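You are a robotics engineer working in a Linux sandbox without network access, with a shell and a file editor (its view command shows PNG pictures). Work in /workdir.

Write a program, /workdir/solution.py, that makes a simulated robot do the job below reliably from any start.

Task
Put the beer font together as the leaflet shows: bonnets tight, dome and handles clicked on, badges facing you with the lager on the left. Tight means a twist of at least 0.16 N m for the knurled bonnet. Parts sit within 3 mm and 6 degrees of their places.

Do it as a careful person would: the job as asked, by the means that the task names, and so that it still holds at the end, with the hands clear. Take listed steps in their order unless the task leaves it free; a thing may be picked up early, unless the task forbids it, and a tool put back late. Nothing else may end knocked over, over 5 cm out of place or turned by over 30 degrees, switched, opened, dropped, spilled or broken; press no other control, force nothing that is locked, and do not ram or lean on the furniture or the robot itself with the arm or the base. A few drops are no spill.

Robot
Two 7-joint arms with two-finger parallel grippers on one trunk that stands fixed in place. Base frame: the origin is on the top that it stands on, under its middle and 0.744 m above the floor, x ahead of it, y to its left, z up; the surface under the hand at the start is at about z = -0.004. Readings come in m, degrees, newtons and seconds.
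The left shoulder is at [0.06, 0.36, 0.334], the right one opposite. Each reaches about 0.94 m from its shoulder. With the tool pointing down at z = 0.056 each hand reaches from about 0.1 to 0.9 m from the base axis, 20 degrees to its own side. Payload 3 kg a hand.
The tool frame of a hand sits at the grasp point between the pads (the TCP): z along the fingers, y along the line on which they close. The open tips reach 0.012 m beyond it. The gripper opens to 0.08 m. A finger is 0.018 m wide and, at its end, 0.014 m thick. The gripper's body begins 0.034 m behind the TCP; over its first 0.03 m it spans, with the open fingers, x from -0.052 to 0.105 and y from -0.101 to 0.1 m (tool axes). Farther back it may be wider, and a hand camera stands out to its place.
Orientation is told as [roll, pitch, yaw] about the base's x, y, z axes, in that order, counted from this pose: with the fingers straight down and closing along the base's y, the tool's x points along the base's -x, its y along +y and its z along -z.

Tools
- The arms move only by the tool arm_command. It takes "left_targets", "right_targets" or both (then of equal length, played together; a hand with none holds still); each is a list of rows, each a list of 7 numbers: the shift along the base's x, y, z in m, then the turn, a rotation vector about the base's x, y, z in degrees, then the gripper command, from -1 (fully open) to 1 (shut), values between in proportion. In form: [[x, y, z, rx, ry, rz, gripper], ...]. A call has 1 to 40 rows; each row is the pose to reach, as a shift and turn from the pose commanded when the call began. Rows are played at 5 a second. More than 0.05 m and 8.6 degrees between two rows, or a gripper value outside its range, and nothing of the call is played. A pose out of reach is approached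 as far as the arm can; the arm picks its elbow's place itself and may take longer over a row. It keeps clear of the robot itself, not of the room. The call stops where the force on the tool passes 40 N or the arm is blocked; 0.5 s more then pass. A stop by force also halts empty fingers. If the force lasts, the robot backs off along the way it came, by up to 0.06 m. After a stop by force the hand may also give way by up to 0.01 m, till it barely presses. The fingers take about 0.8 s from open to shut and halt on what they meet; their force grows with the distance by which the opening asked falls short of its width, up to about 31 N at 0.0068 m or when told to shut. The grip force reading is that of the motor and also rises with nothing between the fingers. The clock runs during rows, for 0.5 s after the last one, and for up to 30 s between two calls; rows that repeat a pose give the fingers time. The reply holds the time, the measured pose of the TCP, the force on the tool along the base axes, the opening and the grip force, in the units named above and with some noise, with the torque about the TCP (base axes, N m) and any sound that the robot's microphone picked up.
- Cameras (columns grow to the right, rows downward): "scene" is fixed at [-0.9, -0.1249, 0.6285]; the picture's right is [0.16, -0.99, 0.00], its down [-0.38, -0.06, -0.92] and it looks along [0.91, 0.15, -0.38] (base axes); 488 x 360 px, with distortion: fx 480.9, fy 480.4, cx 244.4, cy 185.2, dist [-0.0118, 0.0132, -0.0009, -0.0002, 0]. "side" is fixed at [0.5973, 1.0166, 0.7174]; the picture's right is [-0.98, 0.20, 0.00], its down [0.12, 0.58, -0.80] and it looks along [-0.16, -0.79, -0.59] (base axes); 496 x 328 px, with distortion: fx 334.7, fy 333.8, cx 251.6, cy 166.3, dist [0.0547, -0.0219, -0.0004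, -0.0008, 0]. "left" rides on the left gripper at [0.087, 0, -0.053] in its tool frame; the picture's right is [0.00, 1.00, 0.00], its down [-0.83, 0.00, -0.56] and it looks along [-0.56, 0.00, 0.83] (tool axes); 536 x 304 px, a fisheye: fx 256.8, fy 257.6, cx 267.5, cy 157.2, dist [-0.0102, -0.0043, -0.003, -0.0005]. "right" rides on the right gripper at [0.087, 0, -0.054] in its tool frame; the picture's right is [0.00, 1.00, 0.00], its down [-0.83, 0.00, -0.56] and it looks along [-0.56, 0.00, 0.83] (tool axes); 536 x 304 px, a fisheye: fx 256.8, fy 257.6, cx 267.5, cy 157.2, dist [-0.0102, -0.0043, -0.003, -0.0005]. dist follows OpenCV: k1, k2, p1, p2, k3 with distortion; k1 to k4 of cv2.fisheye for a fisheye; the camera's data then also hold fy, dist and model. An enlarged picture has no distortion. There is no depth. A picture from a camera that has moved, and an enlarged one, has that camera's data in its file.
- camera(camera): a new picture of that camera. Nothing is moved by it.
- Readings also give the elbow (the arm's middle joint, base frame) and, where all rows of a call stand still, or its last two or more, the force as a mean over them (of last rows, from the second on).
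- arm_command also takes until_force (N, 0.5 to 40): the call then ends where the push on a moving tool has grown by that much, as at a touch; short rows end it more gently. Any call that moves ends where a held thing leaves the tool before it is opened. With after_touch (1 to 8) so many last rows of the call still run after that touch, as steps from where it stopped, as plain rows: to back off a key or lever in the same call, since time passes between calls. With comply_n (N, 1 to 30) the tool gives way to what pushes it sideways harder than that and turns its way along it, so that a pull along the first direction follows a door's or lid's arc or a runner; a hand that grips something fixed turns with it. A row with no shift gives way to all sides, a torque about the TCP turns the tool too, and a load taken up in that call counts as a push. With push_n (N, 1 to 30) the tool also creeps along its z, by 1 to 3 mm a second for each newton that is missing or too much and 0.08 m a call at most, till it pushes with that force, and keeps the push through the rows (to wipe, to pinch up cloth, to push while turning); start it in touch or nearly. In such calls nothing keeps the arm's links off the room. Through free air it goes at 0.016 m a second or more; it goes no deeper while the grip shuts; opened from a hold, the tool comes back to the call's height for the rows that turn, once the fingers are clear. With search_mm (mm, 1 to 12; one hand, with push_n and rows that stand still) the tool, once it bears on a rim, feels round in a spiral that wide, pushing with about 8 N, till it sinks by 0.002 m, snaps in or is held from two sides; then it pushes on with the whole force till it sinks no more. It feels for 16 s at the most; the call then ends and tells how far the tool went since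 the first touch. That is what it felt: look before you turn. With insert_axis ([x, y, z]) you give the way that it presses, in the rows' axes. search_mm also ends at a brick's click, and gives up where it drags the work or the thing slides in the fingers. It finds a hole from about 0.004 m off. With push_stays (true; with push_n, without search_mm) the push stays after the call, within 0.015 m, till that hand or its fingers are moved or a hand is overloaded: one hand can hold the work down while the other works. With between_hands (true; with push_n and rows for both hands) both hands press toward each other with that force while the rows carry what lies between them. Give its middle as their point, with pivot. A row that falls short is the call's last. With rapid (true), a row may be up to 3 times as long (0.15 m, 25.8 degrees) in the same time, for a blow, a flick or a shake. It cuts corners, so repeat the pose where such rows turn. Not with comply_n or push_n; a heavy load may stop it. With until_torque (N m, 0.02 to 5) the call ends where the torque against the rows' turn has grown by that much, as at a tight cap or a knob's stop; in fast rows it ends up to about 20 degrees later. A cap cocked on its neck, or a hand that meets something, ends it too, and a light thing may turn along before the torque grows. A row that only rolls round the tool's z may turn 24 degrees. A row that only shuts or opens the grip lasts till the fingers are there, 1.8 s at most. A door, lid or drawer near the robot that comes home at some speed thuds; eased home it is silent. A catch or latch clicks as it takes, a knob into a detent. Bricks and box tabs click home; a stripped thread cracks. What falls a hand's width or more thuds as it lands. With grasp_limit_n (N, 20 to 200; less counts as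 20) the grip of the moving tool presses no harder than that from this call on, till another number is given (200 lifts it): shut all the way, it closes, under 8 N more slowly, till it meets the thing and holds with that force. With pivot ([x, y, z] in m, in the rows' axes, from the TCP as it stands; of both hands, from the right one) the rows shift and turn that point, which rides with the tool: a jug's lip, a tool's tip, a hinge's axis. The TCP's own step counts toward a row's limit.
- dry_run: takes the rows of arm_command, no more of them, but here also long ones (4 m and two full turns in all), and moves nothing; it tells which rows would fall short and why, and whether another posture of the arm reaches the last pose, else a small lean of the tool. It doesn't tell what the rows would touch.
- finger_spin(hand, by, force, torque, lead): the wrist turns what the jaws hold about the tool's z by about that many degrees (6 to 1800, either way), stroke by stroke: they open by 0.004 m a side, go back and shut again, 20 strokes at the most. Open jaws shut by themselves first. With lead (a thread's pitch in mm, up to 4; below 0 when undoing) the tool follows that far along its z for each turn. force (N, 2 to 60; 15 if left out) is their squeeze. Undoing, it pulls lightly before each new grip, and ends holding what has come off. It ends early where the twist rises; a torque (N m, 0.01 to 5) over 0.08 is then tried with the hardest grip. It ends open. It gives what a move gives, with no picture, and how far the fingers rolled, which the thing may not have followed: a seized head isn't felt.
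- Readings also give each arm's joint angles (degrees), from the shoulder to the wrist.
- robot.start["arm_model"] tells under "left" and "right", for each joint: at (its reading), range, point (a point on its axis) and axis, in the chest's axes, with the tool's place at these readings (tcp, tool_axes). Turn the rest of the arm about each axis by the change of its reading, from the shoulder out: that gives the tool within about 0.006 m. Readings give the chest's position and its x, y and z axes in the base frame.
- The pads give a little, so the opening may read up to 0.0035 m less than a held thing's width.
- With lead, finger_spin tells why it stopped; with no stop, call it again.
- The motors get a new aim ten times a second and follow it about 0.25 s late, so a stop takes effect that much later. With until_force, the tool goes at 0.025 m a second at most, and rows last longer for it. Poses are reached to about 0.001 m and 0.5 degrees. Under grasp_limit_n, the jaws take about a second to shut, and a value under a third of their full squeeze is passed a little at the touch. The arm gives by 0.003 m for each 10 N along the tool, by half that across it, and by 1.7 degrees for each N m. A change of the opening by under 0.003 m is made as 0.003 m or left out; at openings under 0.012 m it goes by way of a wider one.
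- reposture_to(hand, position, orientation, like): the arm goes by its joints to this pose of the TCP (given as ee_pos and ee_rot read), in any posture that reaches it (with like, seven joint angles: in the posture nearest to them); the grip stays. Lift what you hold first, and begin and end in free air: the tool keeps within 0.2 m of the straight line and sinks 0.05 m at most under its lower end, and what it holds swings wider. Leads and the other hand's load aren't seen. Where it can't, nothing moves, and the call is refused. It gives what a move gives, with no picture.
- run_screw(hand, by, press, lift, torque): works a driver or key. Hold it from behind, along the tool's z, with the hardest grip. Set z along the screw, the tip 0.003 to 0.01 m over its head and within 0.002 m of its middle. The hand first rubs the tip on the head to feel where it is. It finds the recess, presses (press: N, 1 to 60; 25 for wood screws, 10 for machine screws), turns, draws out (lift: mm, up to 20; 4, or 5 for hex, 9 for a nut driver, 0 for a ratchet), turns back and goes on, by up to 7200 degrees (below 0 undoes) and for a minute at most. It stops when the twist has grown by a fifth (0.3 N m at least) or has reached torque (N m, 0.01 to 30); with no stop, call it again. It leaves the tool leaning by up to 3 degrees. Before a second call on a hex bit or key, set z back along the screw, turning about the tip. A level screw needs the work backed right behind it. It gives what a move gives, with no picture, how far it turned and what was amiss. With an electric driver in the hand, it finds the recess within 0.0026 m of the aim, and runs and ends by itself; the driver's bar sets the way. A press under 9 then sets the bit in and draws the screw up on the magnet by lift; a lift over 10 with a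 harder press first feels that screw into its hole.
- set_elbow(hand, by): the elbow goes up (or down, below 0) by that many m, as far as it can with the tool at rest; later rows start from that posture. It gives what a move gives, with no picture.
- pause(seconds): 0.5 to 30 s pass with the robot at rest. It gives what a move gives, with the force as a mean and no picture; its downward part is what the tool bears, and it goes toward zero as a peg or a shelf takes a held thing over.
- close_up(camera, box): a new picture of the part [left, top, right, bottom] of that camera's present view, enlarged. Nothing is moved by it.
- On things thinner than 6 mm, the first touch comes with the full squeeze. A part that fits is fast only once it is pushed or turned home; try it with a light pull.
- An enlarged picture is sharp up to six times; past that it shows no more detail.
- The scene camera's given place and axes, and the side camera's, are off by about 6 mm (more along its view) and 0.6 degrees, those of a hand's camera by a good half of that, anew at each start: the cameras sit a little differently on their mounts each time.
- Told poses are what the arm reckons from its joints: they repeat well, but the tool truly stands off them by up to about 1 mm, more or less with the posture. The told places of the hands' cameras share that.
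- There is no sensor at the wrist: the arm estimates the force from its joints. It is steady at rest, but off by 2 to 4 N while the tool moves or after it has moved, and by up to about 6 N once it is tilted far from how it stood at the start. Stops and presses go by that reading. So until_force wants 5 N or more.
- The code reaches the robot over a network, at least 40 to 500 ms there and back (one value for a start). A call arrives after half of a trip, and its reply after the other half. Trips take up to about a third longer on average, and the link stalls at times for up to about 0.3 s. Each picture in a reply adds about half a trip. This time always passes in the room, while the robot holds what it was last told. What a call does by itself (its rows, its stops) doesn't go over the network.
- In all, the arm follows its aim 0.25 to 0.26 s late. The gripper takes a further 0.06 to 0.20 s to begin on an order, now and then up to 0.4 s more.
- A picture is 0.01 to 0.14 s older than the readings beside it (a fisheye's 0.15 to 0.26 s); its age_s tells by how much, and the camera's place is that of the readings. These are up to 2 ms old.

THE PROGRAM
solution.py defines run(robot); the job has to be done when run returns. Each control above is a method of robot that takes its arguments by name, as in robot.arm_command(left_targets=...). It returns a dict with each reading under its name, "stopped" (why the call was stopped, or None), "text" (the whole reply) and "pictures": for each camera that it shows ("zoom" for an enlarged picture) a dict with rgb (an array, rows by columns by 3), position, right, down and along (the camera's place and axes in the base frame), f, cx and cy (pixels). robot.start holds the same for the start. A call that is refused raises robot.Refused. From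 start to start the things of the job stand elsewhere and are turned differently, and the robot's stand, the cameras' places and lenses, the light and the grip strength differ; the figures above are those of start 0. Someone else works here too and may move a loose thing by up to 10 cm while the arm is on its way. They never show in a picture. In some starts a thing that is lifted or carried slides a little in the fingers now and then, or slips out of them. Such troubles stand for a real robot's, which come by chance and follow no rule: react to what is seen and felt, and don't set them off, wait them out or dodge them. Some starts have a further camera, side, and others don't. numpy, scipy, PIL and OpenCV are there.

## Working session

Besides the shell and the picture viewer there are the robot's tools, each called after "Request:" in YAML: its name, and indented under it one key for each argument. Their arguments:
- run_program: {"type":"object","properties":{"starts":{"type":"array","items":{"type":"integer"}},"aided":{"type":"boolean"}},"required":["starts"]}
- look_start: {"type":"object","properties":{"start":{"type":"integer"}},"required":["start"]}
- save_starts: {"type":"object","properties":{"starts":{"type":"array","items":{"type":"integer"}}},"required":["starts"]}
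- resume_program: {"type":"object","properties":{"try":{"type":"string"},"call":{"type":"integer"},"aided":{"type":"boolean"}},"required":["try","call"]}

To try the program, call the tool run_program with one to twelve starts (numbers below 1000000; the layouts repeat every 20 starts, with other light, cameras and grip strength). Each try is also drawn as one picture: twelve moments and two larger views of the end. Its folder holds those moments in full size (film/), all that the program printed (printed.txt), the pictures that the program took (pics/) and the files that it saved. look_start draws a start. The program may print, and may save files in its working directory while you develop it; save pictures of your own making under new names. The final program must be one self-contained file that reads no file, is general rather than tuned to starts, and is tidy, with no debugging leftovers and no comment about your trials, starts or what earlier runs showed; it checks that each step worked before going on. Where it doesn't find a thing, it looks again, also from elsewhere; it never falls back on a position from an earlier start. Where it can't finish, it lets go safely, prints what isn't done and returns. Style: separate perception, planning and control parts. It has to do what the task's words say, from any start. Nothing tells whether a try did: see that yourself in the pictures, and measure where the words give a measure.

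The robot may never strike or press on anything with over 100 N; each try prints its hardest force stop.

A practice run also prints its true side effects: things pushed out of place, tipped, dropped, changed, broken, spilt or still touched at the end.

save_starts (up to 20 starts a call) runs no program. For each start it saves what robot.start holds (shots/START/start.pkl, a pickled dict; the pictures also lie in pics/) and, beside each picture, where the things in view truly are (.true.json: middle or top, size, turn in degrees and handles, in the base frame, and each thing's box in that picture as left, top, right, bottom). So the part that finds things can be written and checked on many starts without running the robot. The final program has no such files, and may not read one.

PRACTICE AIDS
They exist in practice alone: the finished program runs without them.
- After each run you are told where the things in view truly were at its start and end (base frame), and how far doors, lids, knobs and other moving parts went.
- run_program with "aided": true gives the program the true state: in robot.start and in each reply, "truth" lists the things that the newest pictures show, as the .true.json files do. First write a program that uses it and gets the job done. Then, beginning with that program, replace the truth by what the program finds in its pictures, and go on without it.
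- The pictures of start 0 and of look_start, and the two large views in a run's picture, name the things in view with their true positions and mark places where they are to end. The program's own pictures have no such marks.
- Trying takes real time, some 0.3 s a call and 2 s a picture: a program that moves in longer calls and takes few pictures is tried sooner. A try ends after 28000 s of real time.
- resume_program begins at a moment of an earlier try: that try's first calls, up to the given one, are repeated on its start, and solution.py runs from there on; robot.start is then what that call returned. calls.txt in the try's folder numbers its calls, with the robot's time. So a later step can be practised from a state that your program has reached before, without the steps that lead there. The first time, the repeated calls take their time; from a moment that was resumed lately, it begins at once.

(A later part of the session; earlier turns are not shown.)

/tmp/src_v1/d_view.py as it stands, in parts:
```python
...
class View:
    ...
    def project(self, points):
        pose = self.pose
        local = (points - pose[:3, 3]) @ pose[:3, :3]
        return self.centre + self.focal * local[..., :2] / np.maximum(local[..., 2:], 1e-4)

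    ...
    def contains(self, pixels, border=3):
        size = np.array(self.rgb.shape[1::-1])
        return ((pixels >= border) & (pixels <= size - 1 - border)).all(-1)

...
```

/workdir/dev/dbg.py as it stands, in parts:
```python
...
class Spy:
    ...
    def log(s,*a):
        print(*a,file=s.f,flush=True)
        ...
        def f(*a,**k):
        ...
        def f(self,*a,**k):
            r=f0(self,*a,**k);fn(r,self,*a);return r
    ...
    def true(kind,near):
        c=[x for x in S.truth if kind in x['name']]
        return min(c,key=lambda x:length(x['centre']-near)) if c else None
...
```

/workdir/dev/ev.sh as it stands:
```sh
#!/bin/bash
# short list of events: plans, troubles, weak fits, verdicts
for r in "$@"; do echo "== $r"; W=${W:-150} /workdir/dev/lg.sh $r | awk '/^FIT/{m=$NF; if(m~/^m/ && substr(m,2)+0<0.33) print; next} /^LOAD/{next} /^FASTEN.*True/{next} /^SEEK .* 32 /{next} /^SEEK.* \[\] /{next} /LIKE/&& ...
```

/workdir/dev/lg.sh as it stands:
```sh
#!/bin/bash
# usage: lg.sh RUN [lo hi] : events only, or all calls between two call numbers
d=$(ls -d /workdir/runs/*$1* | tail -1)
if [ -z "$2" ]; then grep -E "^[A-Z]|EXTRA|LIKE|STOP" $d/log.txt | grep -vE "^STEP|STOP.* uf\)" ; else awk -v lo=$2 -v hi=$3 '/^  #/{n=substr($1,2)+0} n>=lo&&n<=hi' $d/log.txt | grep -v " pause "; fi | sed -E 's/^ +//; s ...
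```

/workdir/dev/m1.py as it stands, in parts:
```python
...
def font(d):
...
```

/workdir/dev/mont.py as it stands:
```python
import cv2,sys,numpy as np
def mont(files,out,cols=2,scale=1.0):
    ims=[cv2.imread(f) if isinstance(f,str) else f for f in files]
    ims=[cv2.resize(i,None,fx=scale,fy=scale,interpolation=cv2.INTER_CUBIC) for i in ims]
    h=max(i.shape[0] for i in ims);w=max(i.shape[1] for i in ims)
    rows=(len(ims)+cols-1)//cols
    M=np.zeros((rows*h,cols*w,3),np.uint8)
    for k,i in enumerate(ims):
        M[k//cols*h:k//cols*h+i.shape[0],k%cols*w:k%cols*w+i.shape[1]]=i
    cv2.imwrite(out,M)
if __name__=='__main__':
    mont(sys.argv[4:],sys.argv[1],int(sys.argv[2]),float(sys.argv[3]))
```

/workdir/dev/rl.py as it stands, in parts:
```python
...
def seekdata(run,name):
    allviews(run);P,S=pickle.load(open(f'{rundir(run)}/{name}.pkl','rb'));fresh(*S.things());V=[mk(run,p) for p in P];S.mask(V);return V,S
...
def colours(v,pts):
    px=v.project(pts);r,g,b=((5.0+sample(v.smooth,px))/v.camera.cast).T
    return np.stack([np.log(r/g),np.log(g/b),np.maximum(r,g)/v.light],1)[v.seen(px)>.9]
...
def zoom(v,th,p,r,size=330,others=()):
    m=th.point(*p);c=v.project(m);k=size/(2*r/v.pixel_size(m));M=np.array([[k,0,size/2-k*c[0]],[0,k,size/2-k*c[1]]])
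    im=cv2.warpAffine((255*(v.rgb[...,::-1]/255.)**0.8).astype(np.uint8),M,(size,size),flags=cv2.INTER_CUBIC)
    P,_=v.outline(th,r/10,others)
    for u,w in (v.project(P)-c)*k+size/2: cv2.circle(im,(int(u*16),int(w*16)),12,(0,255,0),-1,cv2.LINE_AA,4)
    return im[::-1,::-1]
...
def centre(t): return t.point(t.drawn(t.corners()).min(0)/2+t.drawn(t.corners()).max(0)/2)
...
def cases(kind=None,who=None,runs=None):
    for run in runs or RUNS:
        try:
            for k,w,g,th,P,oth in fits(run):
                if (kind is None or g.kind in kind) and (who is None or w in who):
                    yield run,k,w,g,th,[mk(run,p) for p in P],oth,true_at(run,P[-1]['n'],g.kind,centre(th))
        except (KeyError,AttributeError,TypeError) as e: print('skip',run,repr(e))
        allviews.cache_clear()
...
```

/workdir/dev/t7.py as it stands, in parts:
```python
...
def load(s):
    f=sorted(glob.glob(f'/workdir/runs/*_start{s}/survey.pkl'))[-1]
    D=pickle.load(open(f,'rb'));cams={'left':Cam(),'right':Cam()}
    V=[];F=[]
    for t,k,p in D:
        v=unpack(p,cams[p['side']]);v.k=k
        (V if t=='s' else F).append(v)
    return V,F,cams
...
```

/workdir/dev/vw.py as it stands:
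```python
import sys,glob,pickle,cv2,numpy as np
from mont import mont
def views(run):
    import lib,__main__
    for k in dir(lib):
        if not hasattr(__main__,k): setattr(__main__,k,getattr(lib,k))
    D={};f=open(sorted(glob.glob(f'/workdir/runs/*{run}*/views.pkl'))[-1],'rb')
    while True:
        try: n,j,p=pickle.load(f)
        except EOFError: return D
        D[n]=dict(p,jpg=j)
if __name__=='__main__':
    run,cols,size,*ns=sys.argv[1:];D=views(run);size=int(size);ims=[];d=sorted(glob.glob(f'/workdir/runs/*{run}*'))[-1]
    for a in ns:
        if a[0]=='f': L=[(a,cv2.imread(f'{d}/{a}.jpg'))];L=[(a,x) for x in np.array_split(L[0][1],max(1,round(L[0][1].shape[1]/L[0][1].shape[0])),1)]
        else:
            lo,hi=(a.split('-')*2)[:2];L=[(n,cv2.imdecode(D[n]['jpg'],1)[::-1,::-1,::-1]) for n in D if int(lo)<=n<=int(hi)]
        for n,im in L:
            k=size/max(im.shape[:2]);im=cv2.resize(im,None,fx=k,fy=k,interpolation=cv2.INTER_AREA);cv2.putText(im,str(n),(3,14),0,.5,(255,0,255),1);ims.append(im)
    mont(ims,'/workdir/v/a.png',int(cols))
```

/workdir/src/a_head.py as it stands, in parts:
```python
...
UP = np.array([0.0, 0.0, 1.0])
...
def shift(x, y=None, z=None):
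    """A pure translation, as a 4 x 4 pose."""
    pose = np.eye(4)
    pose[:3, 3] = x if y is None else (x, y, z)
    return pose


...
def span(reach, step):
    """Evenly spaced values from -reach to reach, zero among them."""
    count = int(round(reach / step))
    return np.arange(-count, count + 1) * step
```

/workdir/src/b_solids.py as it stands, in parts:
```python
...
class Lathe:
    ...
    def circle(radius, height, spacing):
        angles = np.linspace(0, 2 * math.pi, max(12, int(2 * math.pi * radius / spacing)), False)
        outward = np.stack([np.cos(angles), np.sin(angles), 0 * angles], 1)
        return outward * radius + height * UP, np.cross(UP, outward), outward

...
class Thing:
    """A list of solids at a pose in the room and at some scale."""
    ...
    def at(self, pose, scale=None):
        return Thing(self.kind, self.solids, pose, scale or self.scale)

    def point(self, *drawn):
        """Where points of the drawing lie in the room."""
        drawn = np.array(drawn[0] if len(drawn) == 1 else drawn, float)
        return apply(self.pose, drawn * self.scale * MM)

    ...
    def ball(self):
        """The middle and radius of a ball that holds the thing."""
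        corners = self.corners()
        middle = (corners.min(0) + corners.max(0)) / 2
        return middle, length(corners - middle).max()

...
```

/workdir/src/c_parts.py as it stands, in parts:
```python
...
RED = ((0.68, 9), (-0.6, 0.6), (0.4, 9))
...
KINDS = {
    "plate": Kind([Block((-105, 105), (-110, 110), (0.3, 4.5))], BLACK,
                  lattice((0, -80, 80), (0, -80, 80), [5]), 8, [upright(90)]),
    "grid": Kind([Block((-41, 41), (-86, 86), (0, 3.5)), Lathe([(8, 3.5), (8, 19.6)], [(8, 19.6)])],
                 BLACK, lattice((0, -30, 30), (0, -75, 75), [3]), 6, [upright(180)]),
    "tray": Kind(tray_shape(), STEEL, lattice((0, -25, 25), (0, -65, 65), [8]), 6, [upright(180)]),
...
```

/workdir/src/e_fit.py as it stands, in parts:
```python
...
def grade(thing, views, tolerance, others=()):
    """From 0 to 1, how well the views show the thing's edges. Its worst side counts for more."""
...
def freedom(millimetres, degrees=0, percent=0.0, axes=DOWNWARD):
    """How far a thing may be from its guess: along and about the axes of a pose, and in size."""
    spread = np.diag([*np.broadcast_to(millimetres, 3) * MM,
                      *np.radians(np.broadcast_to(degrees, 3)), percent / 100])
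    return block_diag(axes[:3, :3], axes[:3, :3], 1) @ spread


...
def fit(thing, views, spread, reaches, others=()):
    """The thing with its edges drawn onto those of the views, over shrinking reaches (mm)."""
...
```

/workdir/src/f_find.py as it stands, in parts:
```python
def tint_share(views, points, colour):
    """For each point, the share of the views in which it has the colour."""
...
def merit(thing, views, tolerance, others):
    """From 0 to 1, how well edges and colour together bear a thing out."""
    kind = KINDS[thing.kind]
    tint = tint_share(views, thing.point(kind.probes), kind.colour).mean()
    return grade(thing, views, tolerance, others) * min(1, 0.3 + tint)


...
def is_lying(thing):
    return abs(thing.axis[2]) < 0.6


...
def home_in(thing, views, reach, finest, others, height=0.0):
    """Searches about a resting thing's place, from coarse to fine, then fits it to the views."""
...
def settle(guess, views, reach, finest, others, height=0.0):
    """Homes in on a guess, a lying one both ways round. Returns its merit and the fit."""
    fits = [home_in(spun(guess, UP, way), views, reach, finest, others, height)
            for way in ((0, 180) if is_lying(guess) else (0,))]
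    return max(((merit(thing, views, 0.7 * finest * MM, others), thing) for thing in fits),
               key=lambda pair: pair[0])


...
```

View /workdir/v/a.png

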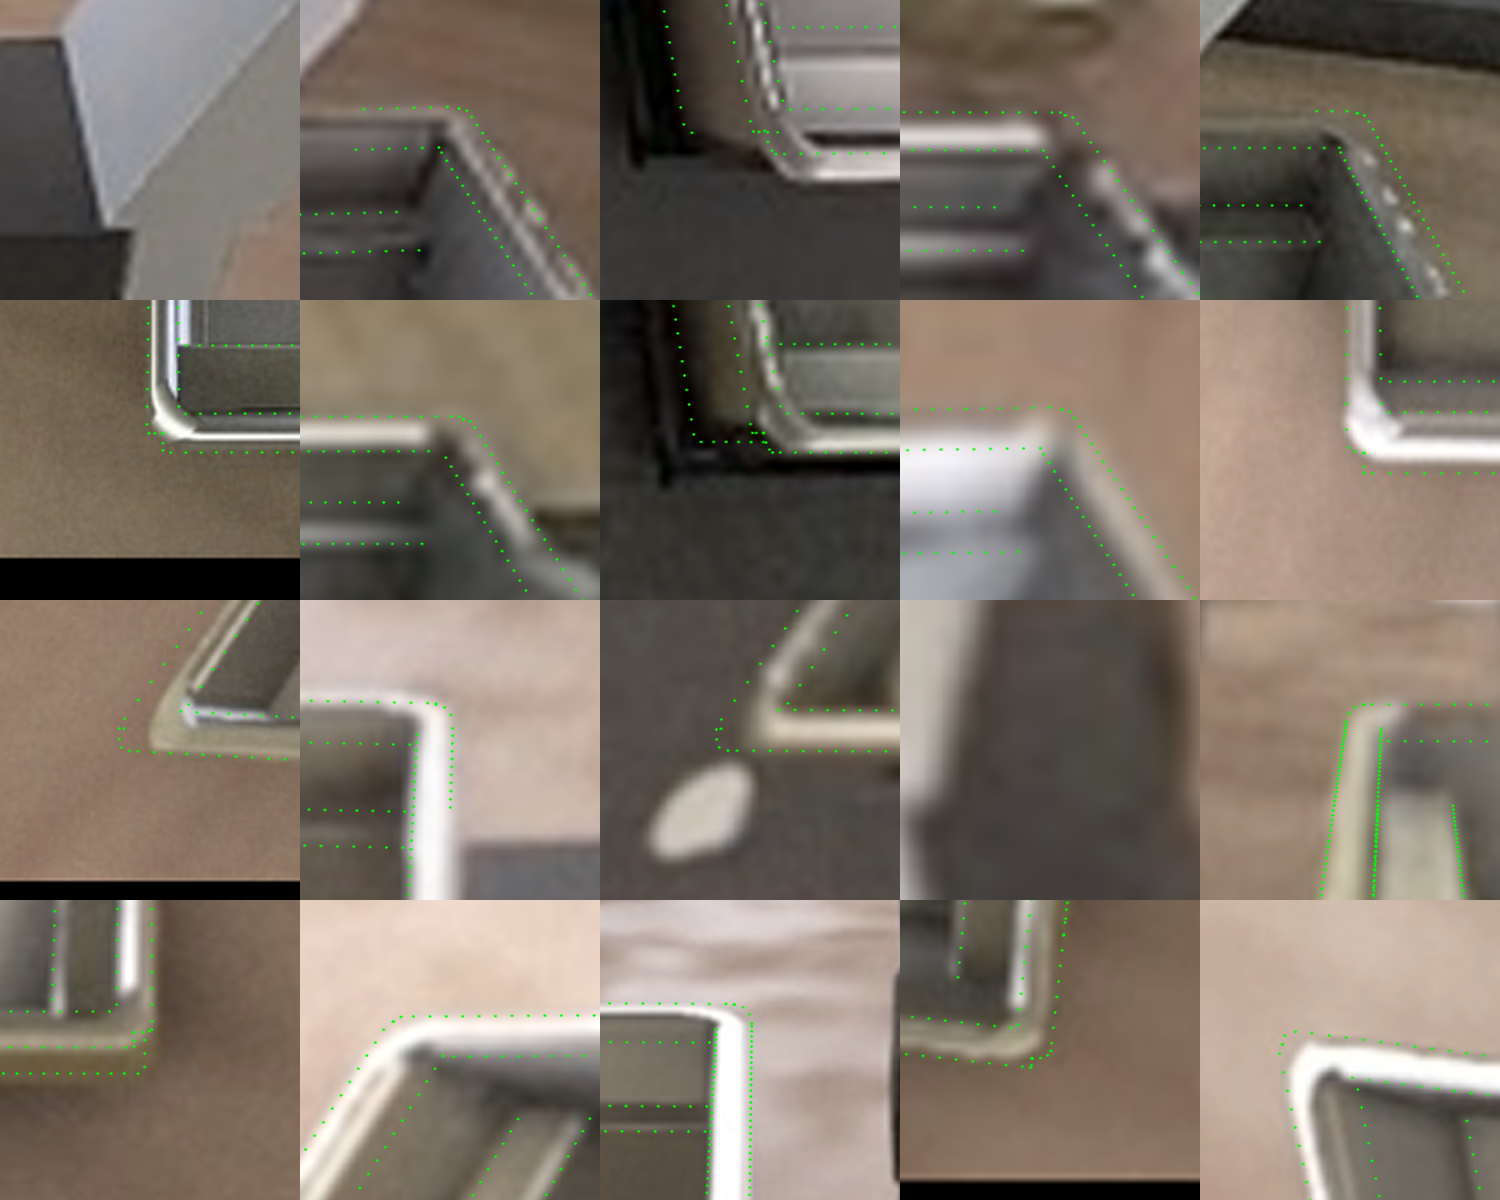

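```bash
cd /workdir/dev; cat > t20.py <<'E'
from rl import *
import sys
np.set_printoptions(suppress=True,precision=1)
out=[]
for run,k,who,g,th,V,oth,x in cases(None,['inspect']):
    if x is None: continue
    tol=0.0003+0.003*g.ball()[1];C=[]
    tilt=5 if is_lying(g) else 0.5
    C.append(fit(g,V,freedom((1.5,1.5,1.5),(tilt,tilt,2)),(2,1.2,.7,.4),oth))
    C.append(home_in(g,V,0.003,0.4,oth))
    for rise in span(0.005,0.0025): C.append(settle(g.at(shift(rise*UP)@g.pose),V,4*KINDS[g.kind].grain,0.4,oth)[1])
    rows=[(*((x['centre']-centre(c))*1e3),*((centre(c)-centre(g))*1e3),*[min(grade(c,s,t,oth) for s in (V,V[len(V)//2:])) for t in (tol,2*tol,4*tol)]) for c in C]
    out.append((run,k,g.kind,(x['centre']-centre(g))*1e3,np.array(rows)))
pickle.dump(out,open('t20.pkl','wb'))
E
time python t20.py; cat > t20b.py <<'E'
import pickle,numpy as np
np.set_printoptions(suppress=True,precision=1,linewidth=200)
out=pickle.load(open('t20.pkl','rb'))
def pick(R,mode):
    g=R[:,6:9];d=np.linalg.norm(R[:,3:6],axis=1)
    if mode==0: return 2+g[2:,0].argmax()
    if mode==1: return 0
    if mode==2: return (g[:,:2].mean(1)-0.02*np.minimum(d,6)).argmax()
    if mode==3: return (g.mean(1)-0.01*np.minimum(d,8)).argmax()
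for run,k,kind,e0,R in out:
    P=[pick(R,m) for m in range(4)];E=[np.linalg.norm(R[p,:3]) for p in P]
    if max(E)>2.2 and np.linalg.norm(e0)<25: print(run[:3],run[9:],k,kind[:4],e0,'|',' '.join(f'{e:4.1f}({R[p,6]:.2f})' for e,p in zip(E,P)),R[P[2],:3])
print(len(out))
for kind in sorted({o[2] for o in out}):
    E=np.array([[o[4][pick(o[4],m),:3] for m in range(4)] for o in out if o[2]==kind and np.linalg.norm(o[3])<8]);print(kind,len(E),np.median(E[:,:,2],0),np.round(np.sqrt((E**2).sum(2)).mean(0),2))
E
python t20b.py
```

```text
013 9 21 cide [-0.4  0.1  0.8] |  3.0(0.56)  0.6(0.62)  0.6(0.62)  0.6(0.62) [0.  0.5 0.4]
017 2 2 tray [0.6 0.8 2.7] |  1.3(0.46)  2.5(0.33)  1.3(0.46)  1.3(0.46) [-0.7 -0.5 -0.9]
017 2 12 seal [-0.3  1.2 -0.7] |  2.6(0.68)  2.5(0.67)  2.4(0.68)  2.4(0.68) [-1.9 -0.2 -1.5]
017 2 20 pist [-0.6  0.8 -1.6] |  1.9(0.56)  2.3(0.53)  1.9(0.56)  1.9(0.56) [ 0.8  0.3 -1.7]
017 2 30 seal [-0.1  1.1  0.5] |  2.8(0.69)  2.9(0.66)  2.8(0.69)  2.8(0.69) [-1.5 -0.2 -2.3]
017 2 35 pist [-0.   0.4 -1.8] |  3.1(0.53)  3.4(0.51)  3.1(0.53)  3.1(0.53) [ 0.6  1.6 -2.6]
018 11 1 tray [-0.8  0.5  3.1] |  1.8(0.40)  3.2(0.26)  1.8(0.40)  1.8(0.40) [1.3 0.7 1.1]
018 12 1 tray [-0.4 -1.3  1.7] |  2.1(0.43)  2.3(0.18)  2.1(0.43)  2.1(0.43) [1.  1.1 1.6]
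018 12 5 tray [ 7.8 -1.4  2.6] |  1.5(0.46)  7.9(0.06)  1.5(0.46)  1.5(0.46) [ 0.3 -0.8  1.3]
020 12 1 tray [-0.4 -0.9  0.8] |  6.6(0.35)  0.7(0.29)  2.8(0.34)  2.8(0.34) [2.8 0.4 0.4]
020 12 2 tray [ 6.8 -1.3  1.1] |  1.5(0.43)  7.2(0.07)  1.5(0.43)  1.5(0.43) [-0.1 -0.9  1.2]
020 12 3 tray [ 0.6 -4.3  1.4] |  1.6(0.40)  4.0(0.27)  1.5(0.42)  1.5(0.42) [ 0.2 -0.9  1.2]
020 12 7 tray [-2.1  4.7  1.1] |  1.6(0.41)  5.3(0.00)  1.6(0.41)  1.6(0.41) [ 0.1 -1.2  1.1]
020 12 8 tray [ 1.  -3.9  1.3] |  1.8(0.48)  4.4(0.08)  1.8(0.48)  1.8(0.48) [ 0.1 -0.7  1.6]
020 12 9 tray [ 0.1 -0.7  1.7] |  1.3(0.45)  2.4(0.38)  1.3(0.45)  1.3(0.45) [ 0.7 -0.1  1.1]
020 12 10 tray [0.5 4.  1. ] |  2.4(0.40)  3.2(0.18)  2.4(0.40)  2.4(0.40) [2.  0.3 1.2]
020 12 11 tray [ 2.1 -1.9  1.3] |  1.6(0.40)  2.4(0.39)  1.6(0.40)  1.6(0.40) [0.2 0.2 1.6]
020 12 13 tray [ 1.4 -3.4  0.7] |  2.3(0.43)  4.4(0.33)  2.3(0.43)  2.3(0.43) [ 1.  -1.4  1.5]
020 12 16 tray [1.  0.  0.5] |  2.4(0.37)  2.4(0.37)  2.4(0.37)  2.4(0.37) [1.9 0.3 1.5]
023 12 1 tray [-0.4 -0.9  0.8] |  5.8(0.34)  1.4(0.28)  2.4(0.32)  2.4(0.32) [2.4 0.1 0.3]
023 12 3 tray [-1.1  0.6  5.4] |  3.3(0.41)  4.2(0.12)  3.3(0.41)  3.3(0.41) [1.1 1.1 2.9]
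023 12 4 tray [-0.2  0.5  3.3] |  2.1(0.30)  3.5(0.30)  3.5(0.30)  3.5(0.30) [1.2 1.  3.2]
024 12 1 tray [-0.4 -0.9  0.8] |  5.9(0.35)  1.2(0.29)  1.3(0.33)  1.3(0.33) [ 1.2 -0.5  0.1]
024 12 33 seal [-1.7 -5.  -1.8] |  5.6(0.19)  5.6(0.20)  5.6(0.20)  5.6(0.20) [-0.9 -5.2 -1.8]
026 13 1 tray [-1.6  0.2  1.2] |  2.2(0.40)  4.6(0.36)  2.2(0.40)  2.2(0.40) [ 0.7 -0.1  2.1]
026 14 1 tray [ 1.2 -1.3  2. ] |  0.9(0.32)  4.0(0.41)  4.0(0.41)  2.9(0.38) [ 2.3 -0.2  3.2]
026 14 2 tray [-3.4 -0.5  7.2] | 13.1(0.36)  7.7(0.14)  8.1(0.31)  2.1(0.34) [-3.4 -2.7  6.9]
026 14 9 tray [ 0.4 -1.2  1.7] |  7.3(0.31)  1.8(0.30)  1.8(0.30)  1.8(0.30) [ 0.3 -1.1  1.4]
026 14 10 tray [-7.8 -0.8  1.8] |  3.4(0.38)  8.4(0.19)  3.4(0.38)  4.3(0.35) [2.6 1.5 1.6]
026 14 11 tray [2.6 1.5 1.6] |  7.9(0.38)  3.0(0.30)  1.8(0.29)  1.8(0.29) [-0.5 -0.4  1.7]
026 14 18 tray [-0.5  0.5  1.6] |  2.9(0.41)  2.8(0.20)  2.9(0.41)  2.9(0.41) [ 2.4 -0.   1.7]
026 14 22 tray [2.4 1.  1.7] |  1.4(0.43)  3.3(0.20)  1.4(0.43)  1.4(0.43) [-0.3 -0.3  1.4]
026 14 34 grid [-0.6 -0.3 -4.1] |  8.8(0.41)  4.7(0.29)  4.3(0.33)  8.8(0.41) [-0.2 -0.7 -4.3]
026 15 1 tray [-1.1 -0.   1.5] |  0.6(0.44)  2.3(0.42)  2.3(0.42)  0.6(0.44) [-0.7 -0.3  2.2]
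026 15 16 pist [ 0.1 -0.8 -0.4] |  3.3(0.57)  2.2(0.52)  2.5(0.55)  2.5(0.55) [ 0.9 -0.4 -2.3]
94
bonnet 11 [0.4 0.7 0.6 0.7] [1. 1. 1. 1.]
cider badge 3 [0.3 1.2 1.2 1.2] [1.6 1.3 1.2 1.2]
dome 3 [0.3 0.3 0.3 0.3] [0.6 0.6 0.6 0.6]
grid 10 [0.2 0.2 0.2 0.2] [1.8 1.4 1.4 1.8]
handle 5 [0.3 0.3 0.4 0.5] [1.  1.  0.9 0.9]
lager badge 3 [0.9 0.8 0.9 0.9] [1.3 0.9 1.2 1.2]
piston 10 [-1.  -1.3 -0.9 -0.9] [1.7 1.7 1.5 1.6]
seal 18 [-0.9 -0.7 -0.6 -0.6] [1.3 1.3 1.3 1.3]
tray 27 [1.3 1.6 1.4 1.4] [2.7 3.  2.  1.9]
real	3m27.289s
user	3m15.844s
sys	0m1.160s
```

```bash
cd /workdir/dev; ../dev/ev.sh 026_start15 | head -60 | cut -c1-130; cat > t21.py <<'E'
from rl import *
from mont import mont
np.set_printoptions(suppress=True,precision=2)
run='026_start15';V,S=seekdata(run,'seek66_seal');ims=[]
t=Thing('seal',KINDS['seal'].solids,shift(.113,.163,-.007),S.font.scale)
for v in V:
    if v.contains(v.project(t.origin)):
        ims.append(zoom(v,t,(0,0,5),.03,250));print(v.n,colours(v,t.point(KINDS['seal'].probes)).tolist().__len__(),colours(v,t.point(KINDS['seal'].probes)).mean(0))
print(tint_share(V,t.point(KINDS['seal'].probes),RED),merit(t,V,.0009,()))
mont(ims[:12],'/workdir/v/a.png',6)
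E
python t21.py 2>&1 | grep -v -i warn
```

```text
== 026_start15
CHOOSE @66 drip tray (left,tilt,0,-0.0,0.58,0.017) 2s
ENTER drip tray True [-0.01 -0.48 -0.49] T[-0.9 0.9 1.7]
SEEN drip tray (True,[-0.43,0.75,-0.36],T[-0.6 -0.1 0.5])
CHOOSE @106 drip grid (left,tilt,40,1.6,0.55,0.029) 4s
#140 l 3x[0.0,0.0,0.0] push_n=10 search_mm=4 insert_axis=[0,0,-1] [305.8,-25.3,34.2] F [-1.0,1.8,3.1] w 13.8 39.3  STOP row 3 (lef
ENTER drip grid True [-2.14 1.55 -1.29] T[-0.7 0.1 1.3]
SEEN drip grid (True,[-2.14,1.31,-0.6],T[-0.9 0.2 0.7])
SEEK seal 8 [(0.24,[144.0,-109.0,-2.0],1.0)] 1s
CHOOSE @373 left seal (left,tilt,0,0.0,0.04,0.028) 2s
ENTER left seal True [0.45 0.35 3.2] T[0.2 -0.8 0.1]
SEEN left seal (True,[1.82,-0.21,1.61],T[-1.2 -0.4 1.6])
CHOOSE @405 left piston (right,tilt,0,0.0,0.01,0.025) 2s
#433 r 3x[0.0,0.0,0.0] push_n=10 search_mm=4 insert_axis=[0,0,-1] [335.4,33.0,229.6] F [-1.3,1.0,-1.1] w 10.1 38.8  STOP row 3 (ri
ENTER left piston True [-0.04 0.18 -2.67] T[-0.2 -0. 1.6]
SEEN left piston (False,[0.06,-1.78,-0.41],T[0.7 -0. 0.5])
MEND piston right 0.0 0.12274097477485786
SEEN left piston (True,[0.34,-0.76,-1.16],T[0.6 0. 0.7])
CHOOSE @451 left bonnet (right,tilt,0,0.0,0.32,0.046) 1s
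ENTER left bonnet True [-0.17 -0.21 3.36] T[-0.1 -0.1 0.3]
#477 r 31x[0.0,0.1,0.0] [337.2,33.4,199.6] F [-1.1,-1.0,-0.7] w 47.8 0.0  EXTRA {right hand out of reach,approached as far as the 
#478 r 2x[0.1,0.0,0.0] [337.2,33.3,199.6] F [-1.1,-1.0,-0.7] w 47.8 0.2  EXTRA {right hand out of reach,approached as far as the a
SETBACK the right arm falls short
#480 r 7x[0.1,1.1,69.1] [337.3,33.3,199.6] F [-1.1,-1.0,-0.7] w 47.8 0.0  EXTRA {right hand out of reach,approached as far as the 
MEND bonnet right 0.0 0.7064813219309237
SEEN left bonnet (True,[0.07,-0.29,0.15],T[0.2 -0.3 -0.3])
SEEN left bonnet (True,[-0.41,-0.,-0.74],T[0.7 -0.6 0.6])
22 4 [1.03 1.   0.84]
23 4 [1.   0.97 0.93]
27 4 [0.97 0.8  0.82]
41 4 [0.93 0.91 0.87]
46 4 [0.92 0.91 0.83]
49 4 [0.95 0.88 0.87]
51 4 [0.9 0.8 0.9]
[0.   0.   0.   0.14] 0.2422329859083263
```

View /workdir/v/a.png

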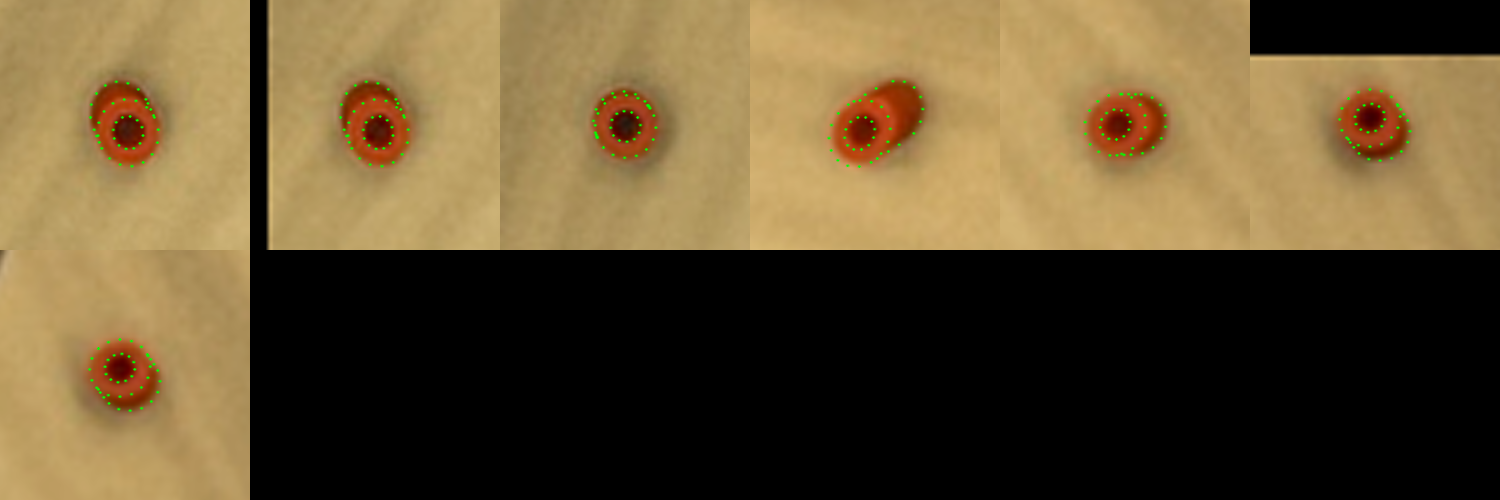

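```bash
cd /workdir; W=230 M=1 dev/lg.sh 026_start15 474 486 | grep "^#" | sed 's/EXTRA.*//' ; grep -E "^47[56] " runs/026_start15/texts.txt | cut -c1-400; grep -A12 -E "^476 " runs/026_start15/texts.txt | grep -i -E "right_joint|roll"; ls shots | tr '\n' ' '; cat src/m_control.py
```

```text
#474 r 3x[0.1,-0.9,-24.7] uf=12 [337.3,33.4,243.8] F [-0.8,-1.2,-1.4] w 30.8 38.8 M [0.22,-0.23,-0.17] R [-2.0,-0.1,-136.3] 
#475 r 24x[0.0,0.0,-55.6] uf=7 [337.3,33.4,203.6] F [-0.9,0.3,0.2] w 30.8 38.8 M [-0.23,-0.05,-0.08] R [-2.0,-0.1,-136.3] STOP row 19 (right uf) 
#476 finge r by=1800 force=15 torque=0.3 lead=1.5 [337.3,33.3,199.6] F [-1.4,-0.8,0.6] w 47.8 0.0 M [0.05,-0.13,0.04] R [2.1,-0.7,55.9] STOP t the wrist rose to the torque asked for 
#477 r 31x[0.0,0.1,0.0] [337.2,33.4,199.6] F [-1.1,-1.0,-0.7] w 47.8 0.0 M [0.24,-0.07,-0.18] R [-1.8,0.9,-107.6] 
#478 r 2x[0.1,0.0,0.0] [337.2,33.3,199.6] F [-1.1,-1.0,-0.7] w 47.8 0.2 M [0.24,-0.07,-0.18] R [-1.8,0.9,-107.5] 
#479 r 3x[0.0,0.0,0.0] [337.3,33.3,199.6] F [-1.1,-1.0,-0.7] w 47.8 0.1 M [0.25,-0.09,-0.17] R [-1.8,0.9,-107.5] 
#480 r 7x[0.1,1.1,69.1] [337.3,33.3,199.6] F [-1.1,-1.0,-0.7] w 47.8 0.0 M [0.26,-0.06,-0.17] R [-1.8,0.9,-107.5] 
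#481 r 3x[0.0,0.0,0.0] [337.3,33.3,199.6] F [-1.1,-1.1,-0.7] w 44.9 0.1 M [0.25,-0.08,-0.17] R [-1.8,0.9,-107.5] 
#482 repos r [288.9,-77.8,466.9] F [-0.3,0.8,-0.3] w 44.9 0.1 [158,63,-129,126,23,98,80] M [0.01,-0.05,-0.05] R [0.3,-21.9,-65.0] 
#483 repos r [385.6,45.3,398.6] F [-1.3,-0.2,-0.1] w 44.9 0.0 [114,18,-74,98,19,98,92] M [-0.06,-0.18,-0.09] R [-20.9,0.9,-55.6] 
#484 repos r [337.0,33.4,286.6] F [-0.5,-0.2,-0.4] w 44.9 0.1 [57,-8,-2,135,0,53,-78] M [-0.08,-0.03,-0.04] R [0.0,0.2,133.5] 
475 time: 759.2
476 time: 822.7
0 1 10 1008 11 12 13 14 15 16 17 18 19 2 20 24 25 28 3 4 40 44 45 48 5 6 7 8 9 999999 
# ======================================================================================
# Control
# ======================================================================================

class Setback(Exception):
    """Something did not work; the step may be tried again."""


class Obstruction(Setback):
    """An arm did not get where it was to go; it had better try another way."""


class Refusal(Obstruction):
    """The robot has turned a call down, and nothing has moved."""


class Impasse(Exception):
    """The job cannot go on."""


def trouble(stopped):
    """What it means that a move through free air was stopped for this reason."""
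    return (Setback if "left the tool" in stopped else Obstruction)(stopped)


class Arm:
    """Moves one arm and its fingers. Both arms share the newest readings.

    Aim and opening are what it was last told. The pose of its load is kept in the tool frame.
    """

    def __init__(self, robot, side, readings):
        self.robot, self.side, self.readings = robot, side, readings
        self.kinematics = Kinematics(side, robot.start)
        self.aim, self.opening = self.pose, WIDEST
        self.load, self.source, self.heard = None, None, ""
        self.resting, self.parked = True, False
        self.camera = Camera(self, robot.start["pictures"][side])

    def reading(self, name):
        return np.array(self.readings[f"{self.side}_{name}"], float)

    @property
    def pose(self):
        pose = shift(self.reading("ee_pos"))
        pose[:3, :3] = Rotation.from_euler("xyz", self.reading("ee_rot"), degrees=True).as_matrix()
        return pose @ DOWNWARD

    @property
    def posture(self):
        return self.reading("joint angles")

    @property
    def width(self):
        return float(self.reading("width"))

    @property
    def held(self):
        """The load, where it is in the room."""
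        return self.load.at(self.pose @ self.load.pose)

    def obstacle(self, posture=PARKED):
        """This arm, in a posture, as the other one has to see it."""
        kinematics = self.kinematics
        frames = kinematics.frames(posture)
        hand = apply(frames[0, -1],
                     np.array([(0, 0, -20), (0, 65, -75), (0, -65, -75), (70, 0, -75)]) * MM)
        return Balls(np.vstack([kinematics.balls(frames)[0], hand]),
                     np.concatenate([kinematics.radii, [0.06] * len(hand)]) + 0.024)

    def call(self, name, **arguments):
        try:
            reply = getattr(self.robot, name)(**arguments)
        except self.robot.Refused as refusal:
            raise Refusal(refusal) from refusal
        self.readings.update(reply)
        self.resting = name == "pause"
        self.heard += str(reply.get("heard", ""))
        if reply["stopped"] or "hand" in arguments or "push_n" in arguments:
            self.aim = self.pose
        return reply["stopped"]

    def rest(self, seconds=0.5):
        self.call("pause", seconds=seconds)

    def play(self, steps, **options):
        """Plays steps from the aim as rows. Returns why that was stopped, or None."""
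        grip = np.clip(1 - 2 * self.opening / WIDEST, -1, 1)
        rows = [[*step[:3], *np.degrees(step[3:]), grip] for step in steps]
        self.aim = nudged(self.aim, steps[-1])
        return self.call("arm_command", **{f"{self.side}_targets": np.array(rows).tolist()},
                         **options)

    def push(self, goal, speed, force=None):
        """Moves the tool straight toward a pose, until it is there or meets that force."""
        step = difference(self.aim, goal)
        count = min(math.ceil(max(length(step[:3]) / (speed * 0.2), length(step[3:]) / 0.1, 1)), 40)
        return self.play([step * (k + 1) / count for k in range(count)],
                         **({"until_force": force} if force else {}))

    def lower(self, distance, speed, force=None):
        return self.push(shift(-distance * UP) @ self.aim, speed, force)

    def miss(self, goal):
        return length(difference(self.pose, goal) * np.repeat([1, 0.05], 3))

    def move(self, goal, speed=0.06, force=None, within=0.002):
        """Moves the tool straight to a pose, through what should be free air."""
        for again in (False, True):
            if self.miss(goal) < (0.002 if again else within):
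                return
            if again:
                self.aim = self.pose
            stopped = self.push(goal, speed, force)
            if stopped:
                raise trouble(stopped)
        if self.miss(goal) > 0.004:
            raise Obstruction(f"the {self.side} arm falls short")

    def set_opening(self, opening, **options):
        self.opening = opening
        if self.play(np.zeros((3, 6)), **options):
            self.play(np.zeros((3, 6)))

    def travel(self, space, goal):
        """Goes round the obstacles to a posture.

        A move that the robot turns down is tried in stages, by other routes, then as plain rows.
        """
        failed = []
        for _ in range(10):
            other = 0 < len(failed) < 4 and space.route(self.posture, goal, failed)
            route = other or space.route(self.posture, goal) or space.detour(self.posture, goal)
            if not route:
                break
            for posture in route:
                made = (self.reposture(posture)
                        or all(map(self.reposture, np.linspace(self.posture, posture, 5)[1:]))
                        or (failed and not other and self.glide(space, posture)))
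                astray = self.kinematics.apart(self.posture, posture) > 0.03
                if not made or (astray and posture is not route[-1]):
                    failed.append(np.concatenate([self.posture, posture]))
                    break
            else:
                return
        raise Obstruction(f"the {self.side} arm finds no way")

    def glide(self, space, posture):
        """Takes the tool by rows along the way that it would go by the joints."""
        count = int(np.abs(posture - self.posture).sum() / 3.5) + 2
        poses = self.kinematics.tool(np.linspace(self.posture, posture, count)[1:])
        for stretch in np.array_split(poses, count // 16 + 1):
            if space.follow(stretch[None], self.posture[None])[1][0] == math.inf:
                return False
            stopped = self.play([difference(self.aim, pose) for pose in stretch])
            if stopped:
                raise trouble(stopped)
            if self.miss(stretch[-1]) > 0.006:
                self.push(self.pose, 0.1)
                return False
        return True

    def reposture(self, posture):
        pose = self.kinematics.tool(posture)[0] @ DOWNWARD
        angles = Rotation.from_matrix(pose[:3, :3]).as_euler("xyz", degrees=True)
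        try:
            stopped = self.call("reposture_to", hand=self.side, position=pose[:3, 3].tolist(),
                                orientation=angles.tolist(), like=posture.tolist())
        except Refusal:
            return False
        if stopped:
            raise trouble(stopped)
        return True


class Camera:
    """The camera on a hand. Its correction says how it truly sits on its mount."""

    def __init__(self, arm, picture):
        self.arm = arm
        self.correction = np.eye(4)
        self.focal = np.array([picture["f"], picture["fy"]])
        self.centre = np.array([picture["cx"], picture["cy"]])
        self.size = np.array(picture["rgb"].shape[1::-1])
        self.mount = inverse(arm.pose) @ View(picture, self, arm.pose, arm.width).told

    def enlarge(self, box):
        arm = self.arm
        if not arm.resting:
            arm.rest()
        reply = arm.robot.close_up(camera=arm.side, box=[float(value) for value in box])
        return View(reply["pictures"]["zoom"], self, arm.pose, arm.width)

    def view_of(self, middle, radius):
        """An enlarged picture of a ball in the room."""
        local = apply(inverse(self.arm.pose @ self.mount @ self.correction), middle)
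        aside = math.atan2(length(local[:2]), local[2])
        pixel = np.clip(self.centre + self.focal * aside * unit(local[:2]), 0, self.size)
        half = np.clip(self.focal[0] * math.atan(radius / length(local)), 25, 150)
        return self.enlarge([*np.maximum(pixel - half, 0), *np.minimum(pixel + half, self.size)])

    def views_of(self, balls):
        return [self.view_of(middle, radius) for middle, radius in balls]

    def overview(self):
        """Most of what the camera sees, in three enlarged pictures."""
        return [self.enlarge(np.reshape(box * self.size, -1)) for box in
                np.array([[(0.3, 0), (0.7, 0.74)], [(0.11, 0.07), (0.37, 0.74)],
                          [(0.63, 0.07), (0.89, 0.74)]])]

    def views_of_pads(self):
        arm = self.arm
        views = [self.view_of(apply(arm.pose, (0.006, side * (arm.width / 2 + 0.006), 0.003)), 0.02)
                 for side in (1, -1)]
        for view in views:
            view.hand = []
        return views


class Rig:
    """Both arms. One works at a time, while the other is parked."""

    def __init__(self, robot):
        readings = dict(robot.start)
        self.arms = [Arm(robot, side, readings) for side in SIDES]
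        self.planner = Planner(UnknownScene(), self.arms)

    @property
    def scene(self):
        return self.planner.scene

    def nearest_first(self):
        return sorted(self.arms, key=lambda arm: arm.parked)

    def go(self, arm, posture):
        for other in self.arms:
            if other is not arm:
                self.park(other)
        arm.parked = False
        arm.travel(self.planner.space(arm, load=arm.load), posture)

    def park(self, arm):
        if not arm.parked:
            others = [other.obstacle(other.posture) for other in self.arms if other is not arm]
            arm.travel(Space(arm.kinematics, self.planner.obstacles() + others, self.scene.table,
                             arm.width, arm.load), PARKED)
            arm.parked = True
```

Request:
save_starts:
  starts: [900000,900001,900002,900003,900004,900005,900006,900007,900008,900009,900010,900011,900012,900013,900014,900015,900016,900017,900018,900019]

```text
shots/900000: start.pkl, pics/000_scene.true.json, pics/000_right.true.json, pics/000_left.true.json, pics/000_side.true.json
shots/900001: start.pkl, pics/000_scene.true.json, pics/000_right.true.json, pics/000_left.true.json, pics/000_side.true.json
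shots/900002: start.pkl, pics/000_scene.true.json, pics/000_right.true.json, pics/000_left.true.json, pics/000_side.true.json
shots/900003: start.pkl, pics/000_scene.true.json, pics/000_right.true.json, pics/000_left.true.json, pics/000_side.true.json
shots/900004: start.pkl, pics/000_scene.true.json, pics/000_right.true.json, pics/000_left.true.json, pics/000_side.true.json
shots/900005: start.pkl, pics/000_scene.true.json, pics/000_right.true.json, pics/000_left.true.json, pics/000_side.true.json
shots/900006: start.pkl, pics/000_scene.true.json, pics/000_right.true.json, pics/000_left.true.json, pics/000_side.true.json
shots/900007: start.pkl, pics/000_scene.true.json, pics/000_right.true.json, pics/000_left.true.json, pics/000_side.true.json
shots/900008: start.pkl, pics/000_scene.true.json, pics/000_right.true.json, pics/000_left.true.json, pics/000_side.true.json
shots/900009: start.pkl, pics/000_scene.true.json, pics/000_right.true.json, pics/000_left.true.json, pics/000_side.true.json
shots/900010: start.pkl, pics/000_scene.true.json, pics/000_right.true.json, pics/000_left.true.json, pics/000_side.true.json
shots/900011: start.pkl, pics/000_scene.true.json, pics/000_right.true.json, pics/000_left.true.json, pics/000_side.true.json
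shots/900012: start.pkl, pics/000_scene.true.json, pics/000_right.true.json, pics/000_left.true.json, pics/000_side.true.json
shots/900013: start.pkl, pics/000_scene.true.json, pics/000_right.true.json, pics/000_left.true.json, pics/000_side.true.json
shots/900014: start.pkl, pics/000_scene.true.json, pics/000_right.true.json, pics/000_left.true.json, pics/000_side.true.json
shots/900015: start.pkl, pics/000_scene.true.json, pics/000_right.true.json, pics/000_left.true.json, pics/000_side.true.json
shots/900016: start.pkl, pics/000_scene.true.json, pics/000_right.true.json, pics/000_left.true.json, pics/000_side.true.json
shots/900017: start.pkl, pics/000_scene.true.json, pics/000_right.true.json, pics/000_left.true.json, pics/000_side.true.json
shots/900018: start.pkl, pics/000_scene.true.json, pics/000_right.true.json, pics/000_left.true.json, pics/000_side.true.json
shots/900019: start.pkl, pics/000_scene.true.json, pics/000_right.true.json, pics/000_left.true.json, pics/000_side.true.json
```

Request:
save_starts:
  starts: [900020,900021,900022,900023,900024,900025,900026,900027,900028,900029,900030,900031,900032,900033,900034,900035,900036,900037,900038,900039]

```text
shots/900020: start.pkl, pics/000_scene.true.json, pics/000_right.true.json, pics/000_left.true.json, pics/000_side.true.json
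shots/900021: start.pkl, pics/000_scene.true.json, pics/000_right.true.json, pics/000_left.true.json, pics/000_side.true.json
shots/900022: start.pkl, pics/000_scene.true.json, pics/000_right.true.json, pics/000_left.true.json, pics/000_side.true.json
shots/900023: start.pkl, pics/000_scene.true.json, pics/000_right.true.json, pics/000_left.true.json, pics/000_side.true.json
shots/900024: start.pkl, pics/000_scene.true.json, pics/000_right.true.json, pics/000_left.true.json, pics/000_side.true.json
shots/900025: start.pkl, pics/000_scene.true.json, pics/000_right.true.json, pics/000_left.true.json, pics/000_side.true.json
shots/900026: start.pkl, pics/000_scene.true.json, pics/000_right.true.json, pics/000_left.true.json, pics/000_side.true.json
shots/900027: start.pkl, pics/000_scene.true.json, pics/000_right.true.json, pics/000_left.true.json, pics/000_side.true.json
shots/900028: start.pkl, pics/000_scene.true.json, pics/000_right.true.json, pics/000_left.true.json, pics/000_side.true.json
shots/900029: start.pkl, pics/000_scene.true.json, pics/000_right.true.json, pics/000_left.true.json, pics/000_side.true.json
shots/900030: start.pkl, pics/000_scene.true.json, pics/000_right.true.json, pics/000_left.true.json, pics/000_side.true.json
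shots/900031: start.pkl, pics/000_scene.true.json, pics/000_right.true.json, pics/000_left.true.json, pics/000_side.true.json
shots/900032: start.pkl, pics/000_scene.true.json, pics/000_right.true.json, pics/000_left.true.json, pics/000_side.true.json
shots/900033: start.pkl, pics/000_scene.true.json, pics/000_right.true.json, pics/000_left.true.json, pics/000_side.true.json
shots/900034: start.pkl, pics/000_scene.true.json, pics/000_right.true.json, pics/000_left.true.json, pics/000_side.true.json
shots/900035: start.pkl, pics/000_scene.true.json, pics/000_right.true.json, pics/000_left.true.json, pics/000_side.true.json
shots/900036: start.pkl, pics/000_scene.true.json, pics/000_right.true.json, pics/000_left.true.json, pics/000_side.true.json
shots/900037: start.pkl, pics/000_scene.true.json, pics/000_right.true.json, pics/000_left.true.json, pics/000_side.true.json
shots/900038: start.pkl, pics/000_scene.true.json, pics/000_right.true.json, pics/000_left.true.json, pics/000_side.true.json
shots/900039: start.pkl, pics/000_scene.true.json, pics/000_right.true.json, pics/000_left.true.json, pics/000_side.true.json
```

```bash
cd /workdir/dev; python -c "
import json;d=json.load(open('../shots/900000/pics/000_left.true.json'));print(str(d)[:500])"; cat > t22.py <<'E'
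import pickle,json,glob,numpy as np,cv2
from mont import mont
def proj(p,P):
    L=(np.array(P)-p['position'])@np.column_stack([p['right'],p['down'],p['along']])
    K=np.array([[p['f'],0,p['cx']],[0,p['fy'],p['cy']],[0,0,1]])
    return cv2.fisheye.projectPoints(L.reshape(-1,1,3),np.zeros(3),np.zeros(3),K,np.array(p['dist'],float))[0].reshape(-1,2)
rows={};tiles={}
for d in sorted(glob.glob('../shots/*')):
    S=pickle.load(open(d+'/start.pkl','rb'))
    for cam in ('left','right'):
        p=S['pictures'][cam];im=p['rgb'].astype(np.float32);T=json.load(open(f'{d}/pics/000_{cam}.true.json'));T=T['things'] if isinstance(T,dict) else T
        ee=np.array(S[cam+'_ee_pos'])
        px=proj(p,[ee+np.array([-8.8,s*(51.5),-z])*1e-3 for s in (1,-1) for z in (-2,0,2)])
        W=[]
        for u,v in px.round().astype(int):
            w=im[v,u-14:u+15];sat=np.ptp(w,1)/w.max(1) if 0 else (w.max(1)-w.min(1))/w.max(1);ok=w.max(1)>100
            if ok.any(): W.append(w[ok][np.argsort(sat[ok])[2:3]].mean(0))
        W=5+np.nanmedian(W,0);cast=W/W.max();light=np.clip(np.percentile(im[:220,60:480,0],70),110,190)
        for t in T:
            k=next((k for k in ('seal','dome','lager','cider','piston','handle','grid','bonnet','tray') if k in t['name']),None)
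            if not k: continue
            c=np.array(t['centre']);c[2]=t['foot_top_z'][1]-.003 if k not in('handle','grid','tray') else c[2]-.005
            u,v=proj(p,[c])[0].round().astype(int)
            if not(30<u<500 and 8<v<200): continue
            w=im[v-4:v+5,u-4:u+5].reshape(-1,3);r,g,b=((5+w)/cast).T;f=np.stack([np.log(r/g),np.log(g/b),np.maximum(r,g)/light],1)
            key={'seal':f[:,0],'dome':f[:,0]*0+f[:,2]*0+np.abs(np.arange(81)-40)*-1,'lager':f[:,1],'cider':-f[:,0],'piston':f[:,2],'bonnet':f[:,2]}.get(k,-f[:,2])
            sel=np.argsort(-key)[:8];rows.setdefault(k,[]).append((*np.median(f[sel],0),int(d.split('/')[-1])));tiles.setdefault(k,[]).append(im[v-8:v+8,u-8:u+8])
pickle.dump((rows,tiles),open('t22.pkl','wb'))
im=np.full((900,1000,3),255,np.uint8);X=lambda a,b:(int(400+a*300),int(750-b*280))
for a in np.arange(-1,2.1,.5): cv2.line(im,X(a,-1),X(a,3),(220,220,220));cv2.putText(im,str(a),X(a,-.45),0,.5,(0,0,0))
for b in np.arange(-.5,2.6,.5): cv2.line(im,X(-2,b),X(3,b),(220,220,220));cv2.putText(im,str(b),X(-1.3,b),0,.5,(0,0,0))
for k,c in dict(seal=(0,0,255),dome=(30,90,160),lager=(0,200,230),cider=(0,150,0),piston=(255,150,0),handle=(0,0,0),grid=(120,0,120)).items():
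    for r in rows[k]: cv2.circle(im,X(*r[:2]),2,c,-1)
for (a,b),c in ((((0.68,9),(-.6,.6)),(0,0,255)),(((.38,1.1),(.05,1.7)),(30,90,160)),(((.1,.7),(.55,9)),(0,200,230)),(((-9,-.03),(.2,9)),(0,150,0)),(((-.15,.19),(-.15,.21)),(255,150,0)),(((-.25,.3),(-.3,.3)),(0,0,0))): cv2.rectangle(im,X(a[0],b[0]),X(a[1],b[1]),c)
cv2.imwrite('../v/a.png',im);print({k:len(v) for k,v in rows.items()})
E
python t22.py 2>&1 | tail -3
```

```text
{'time_s': 0.0, 'things': [{'name': 'steel drip tray', 'centre': [0.437, 0.467, 0.008], 'size': [0.181, 0.091, 0.024], 'yaw': 157.0, 'tilt': 0, 'foot_top_z': [-0.004, 0.02], 'box': [281, 3, 383, 119]}, {'name': 'black drip grid', 'centre': [-0.059, 0.15, 0.006], 'size': [0.173, 0.083, 0.02], 'yaw': -170.0, 'tilt': 0, 'foot_top_z': [-0.004, 0.016]}, {'name': 'red seat seal', 'centre': [0.198, 0.075, 0.0], 'size': [0.016, 0.015, 0.009], 'yaw': 0.0, 'tilt': 0, 'foot_top_z': [-0.004, 0.005], 'box': 
    for r in rows[k]: cv2.circle(im,X(*r[:2]),2,c,-1)
             ~~~~^^^
KeyError: 'grid'
```

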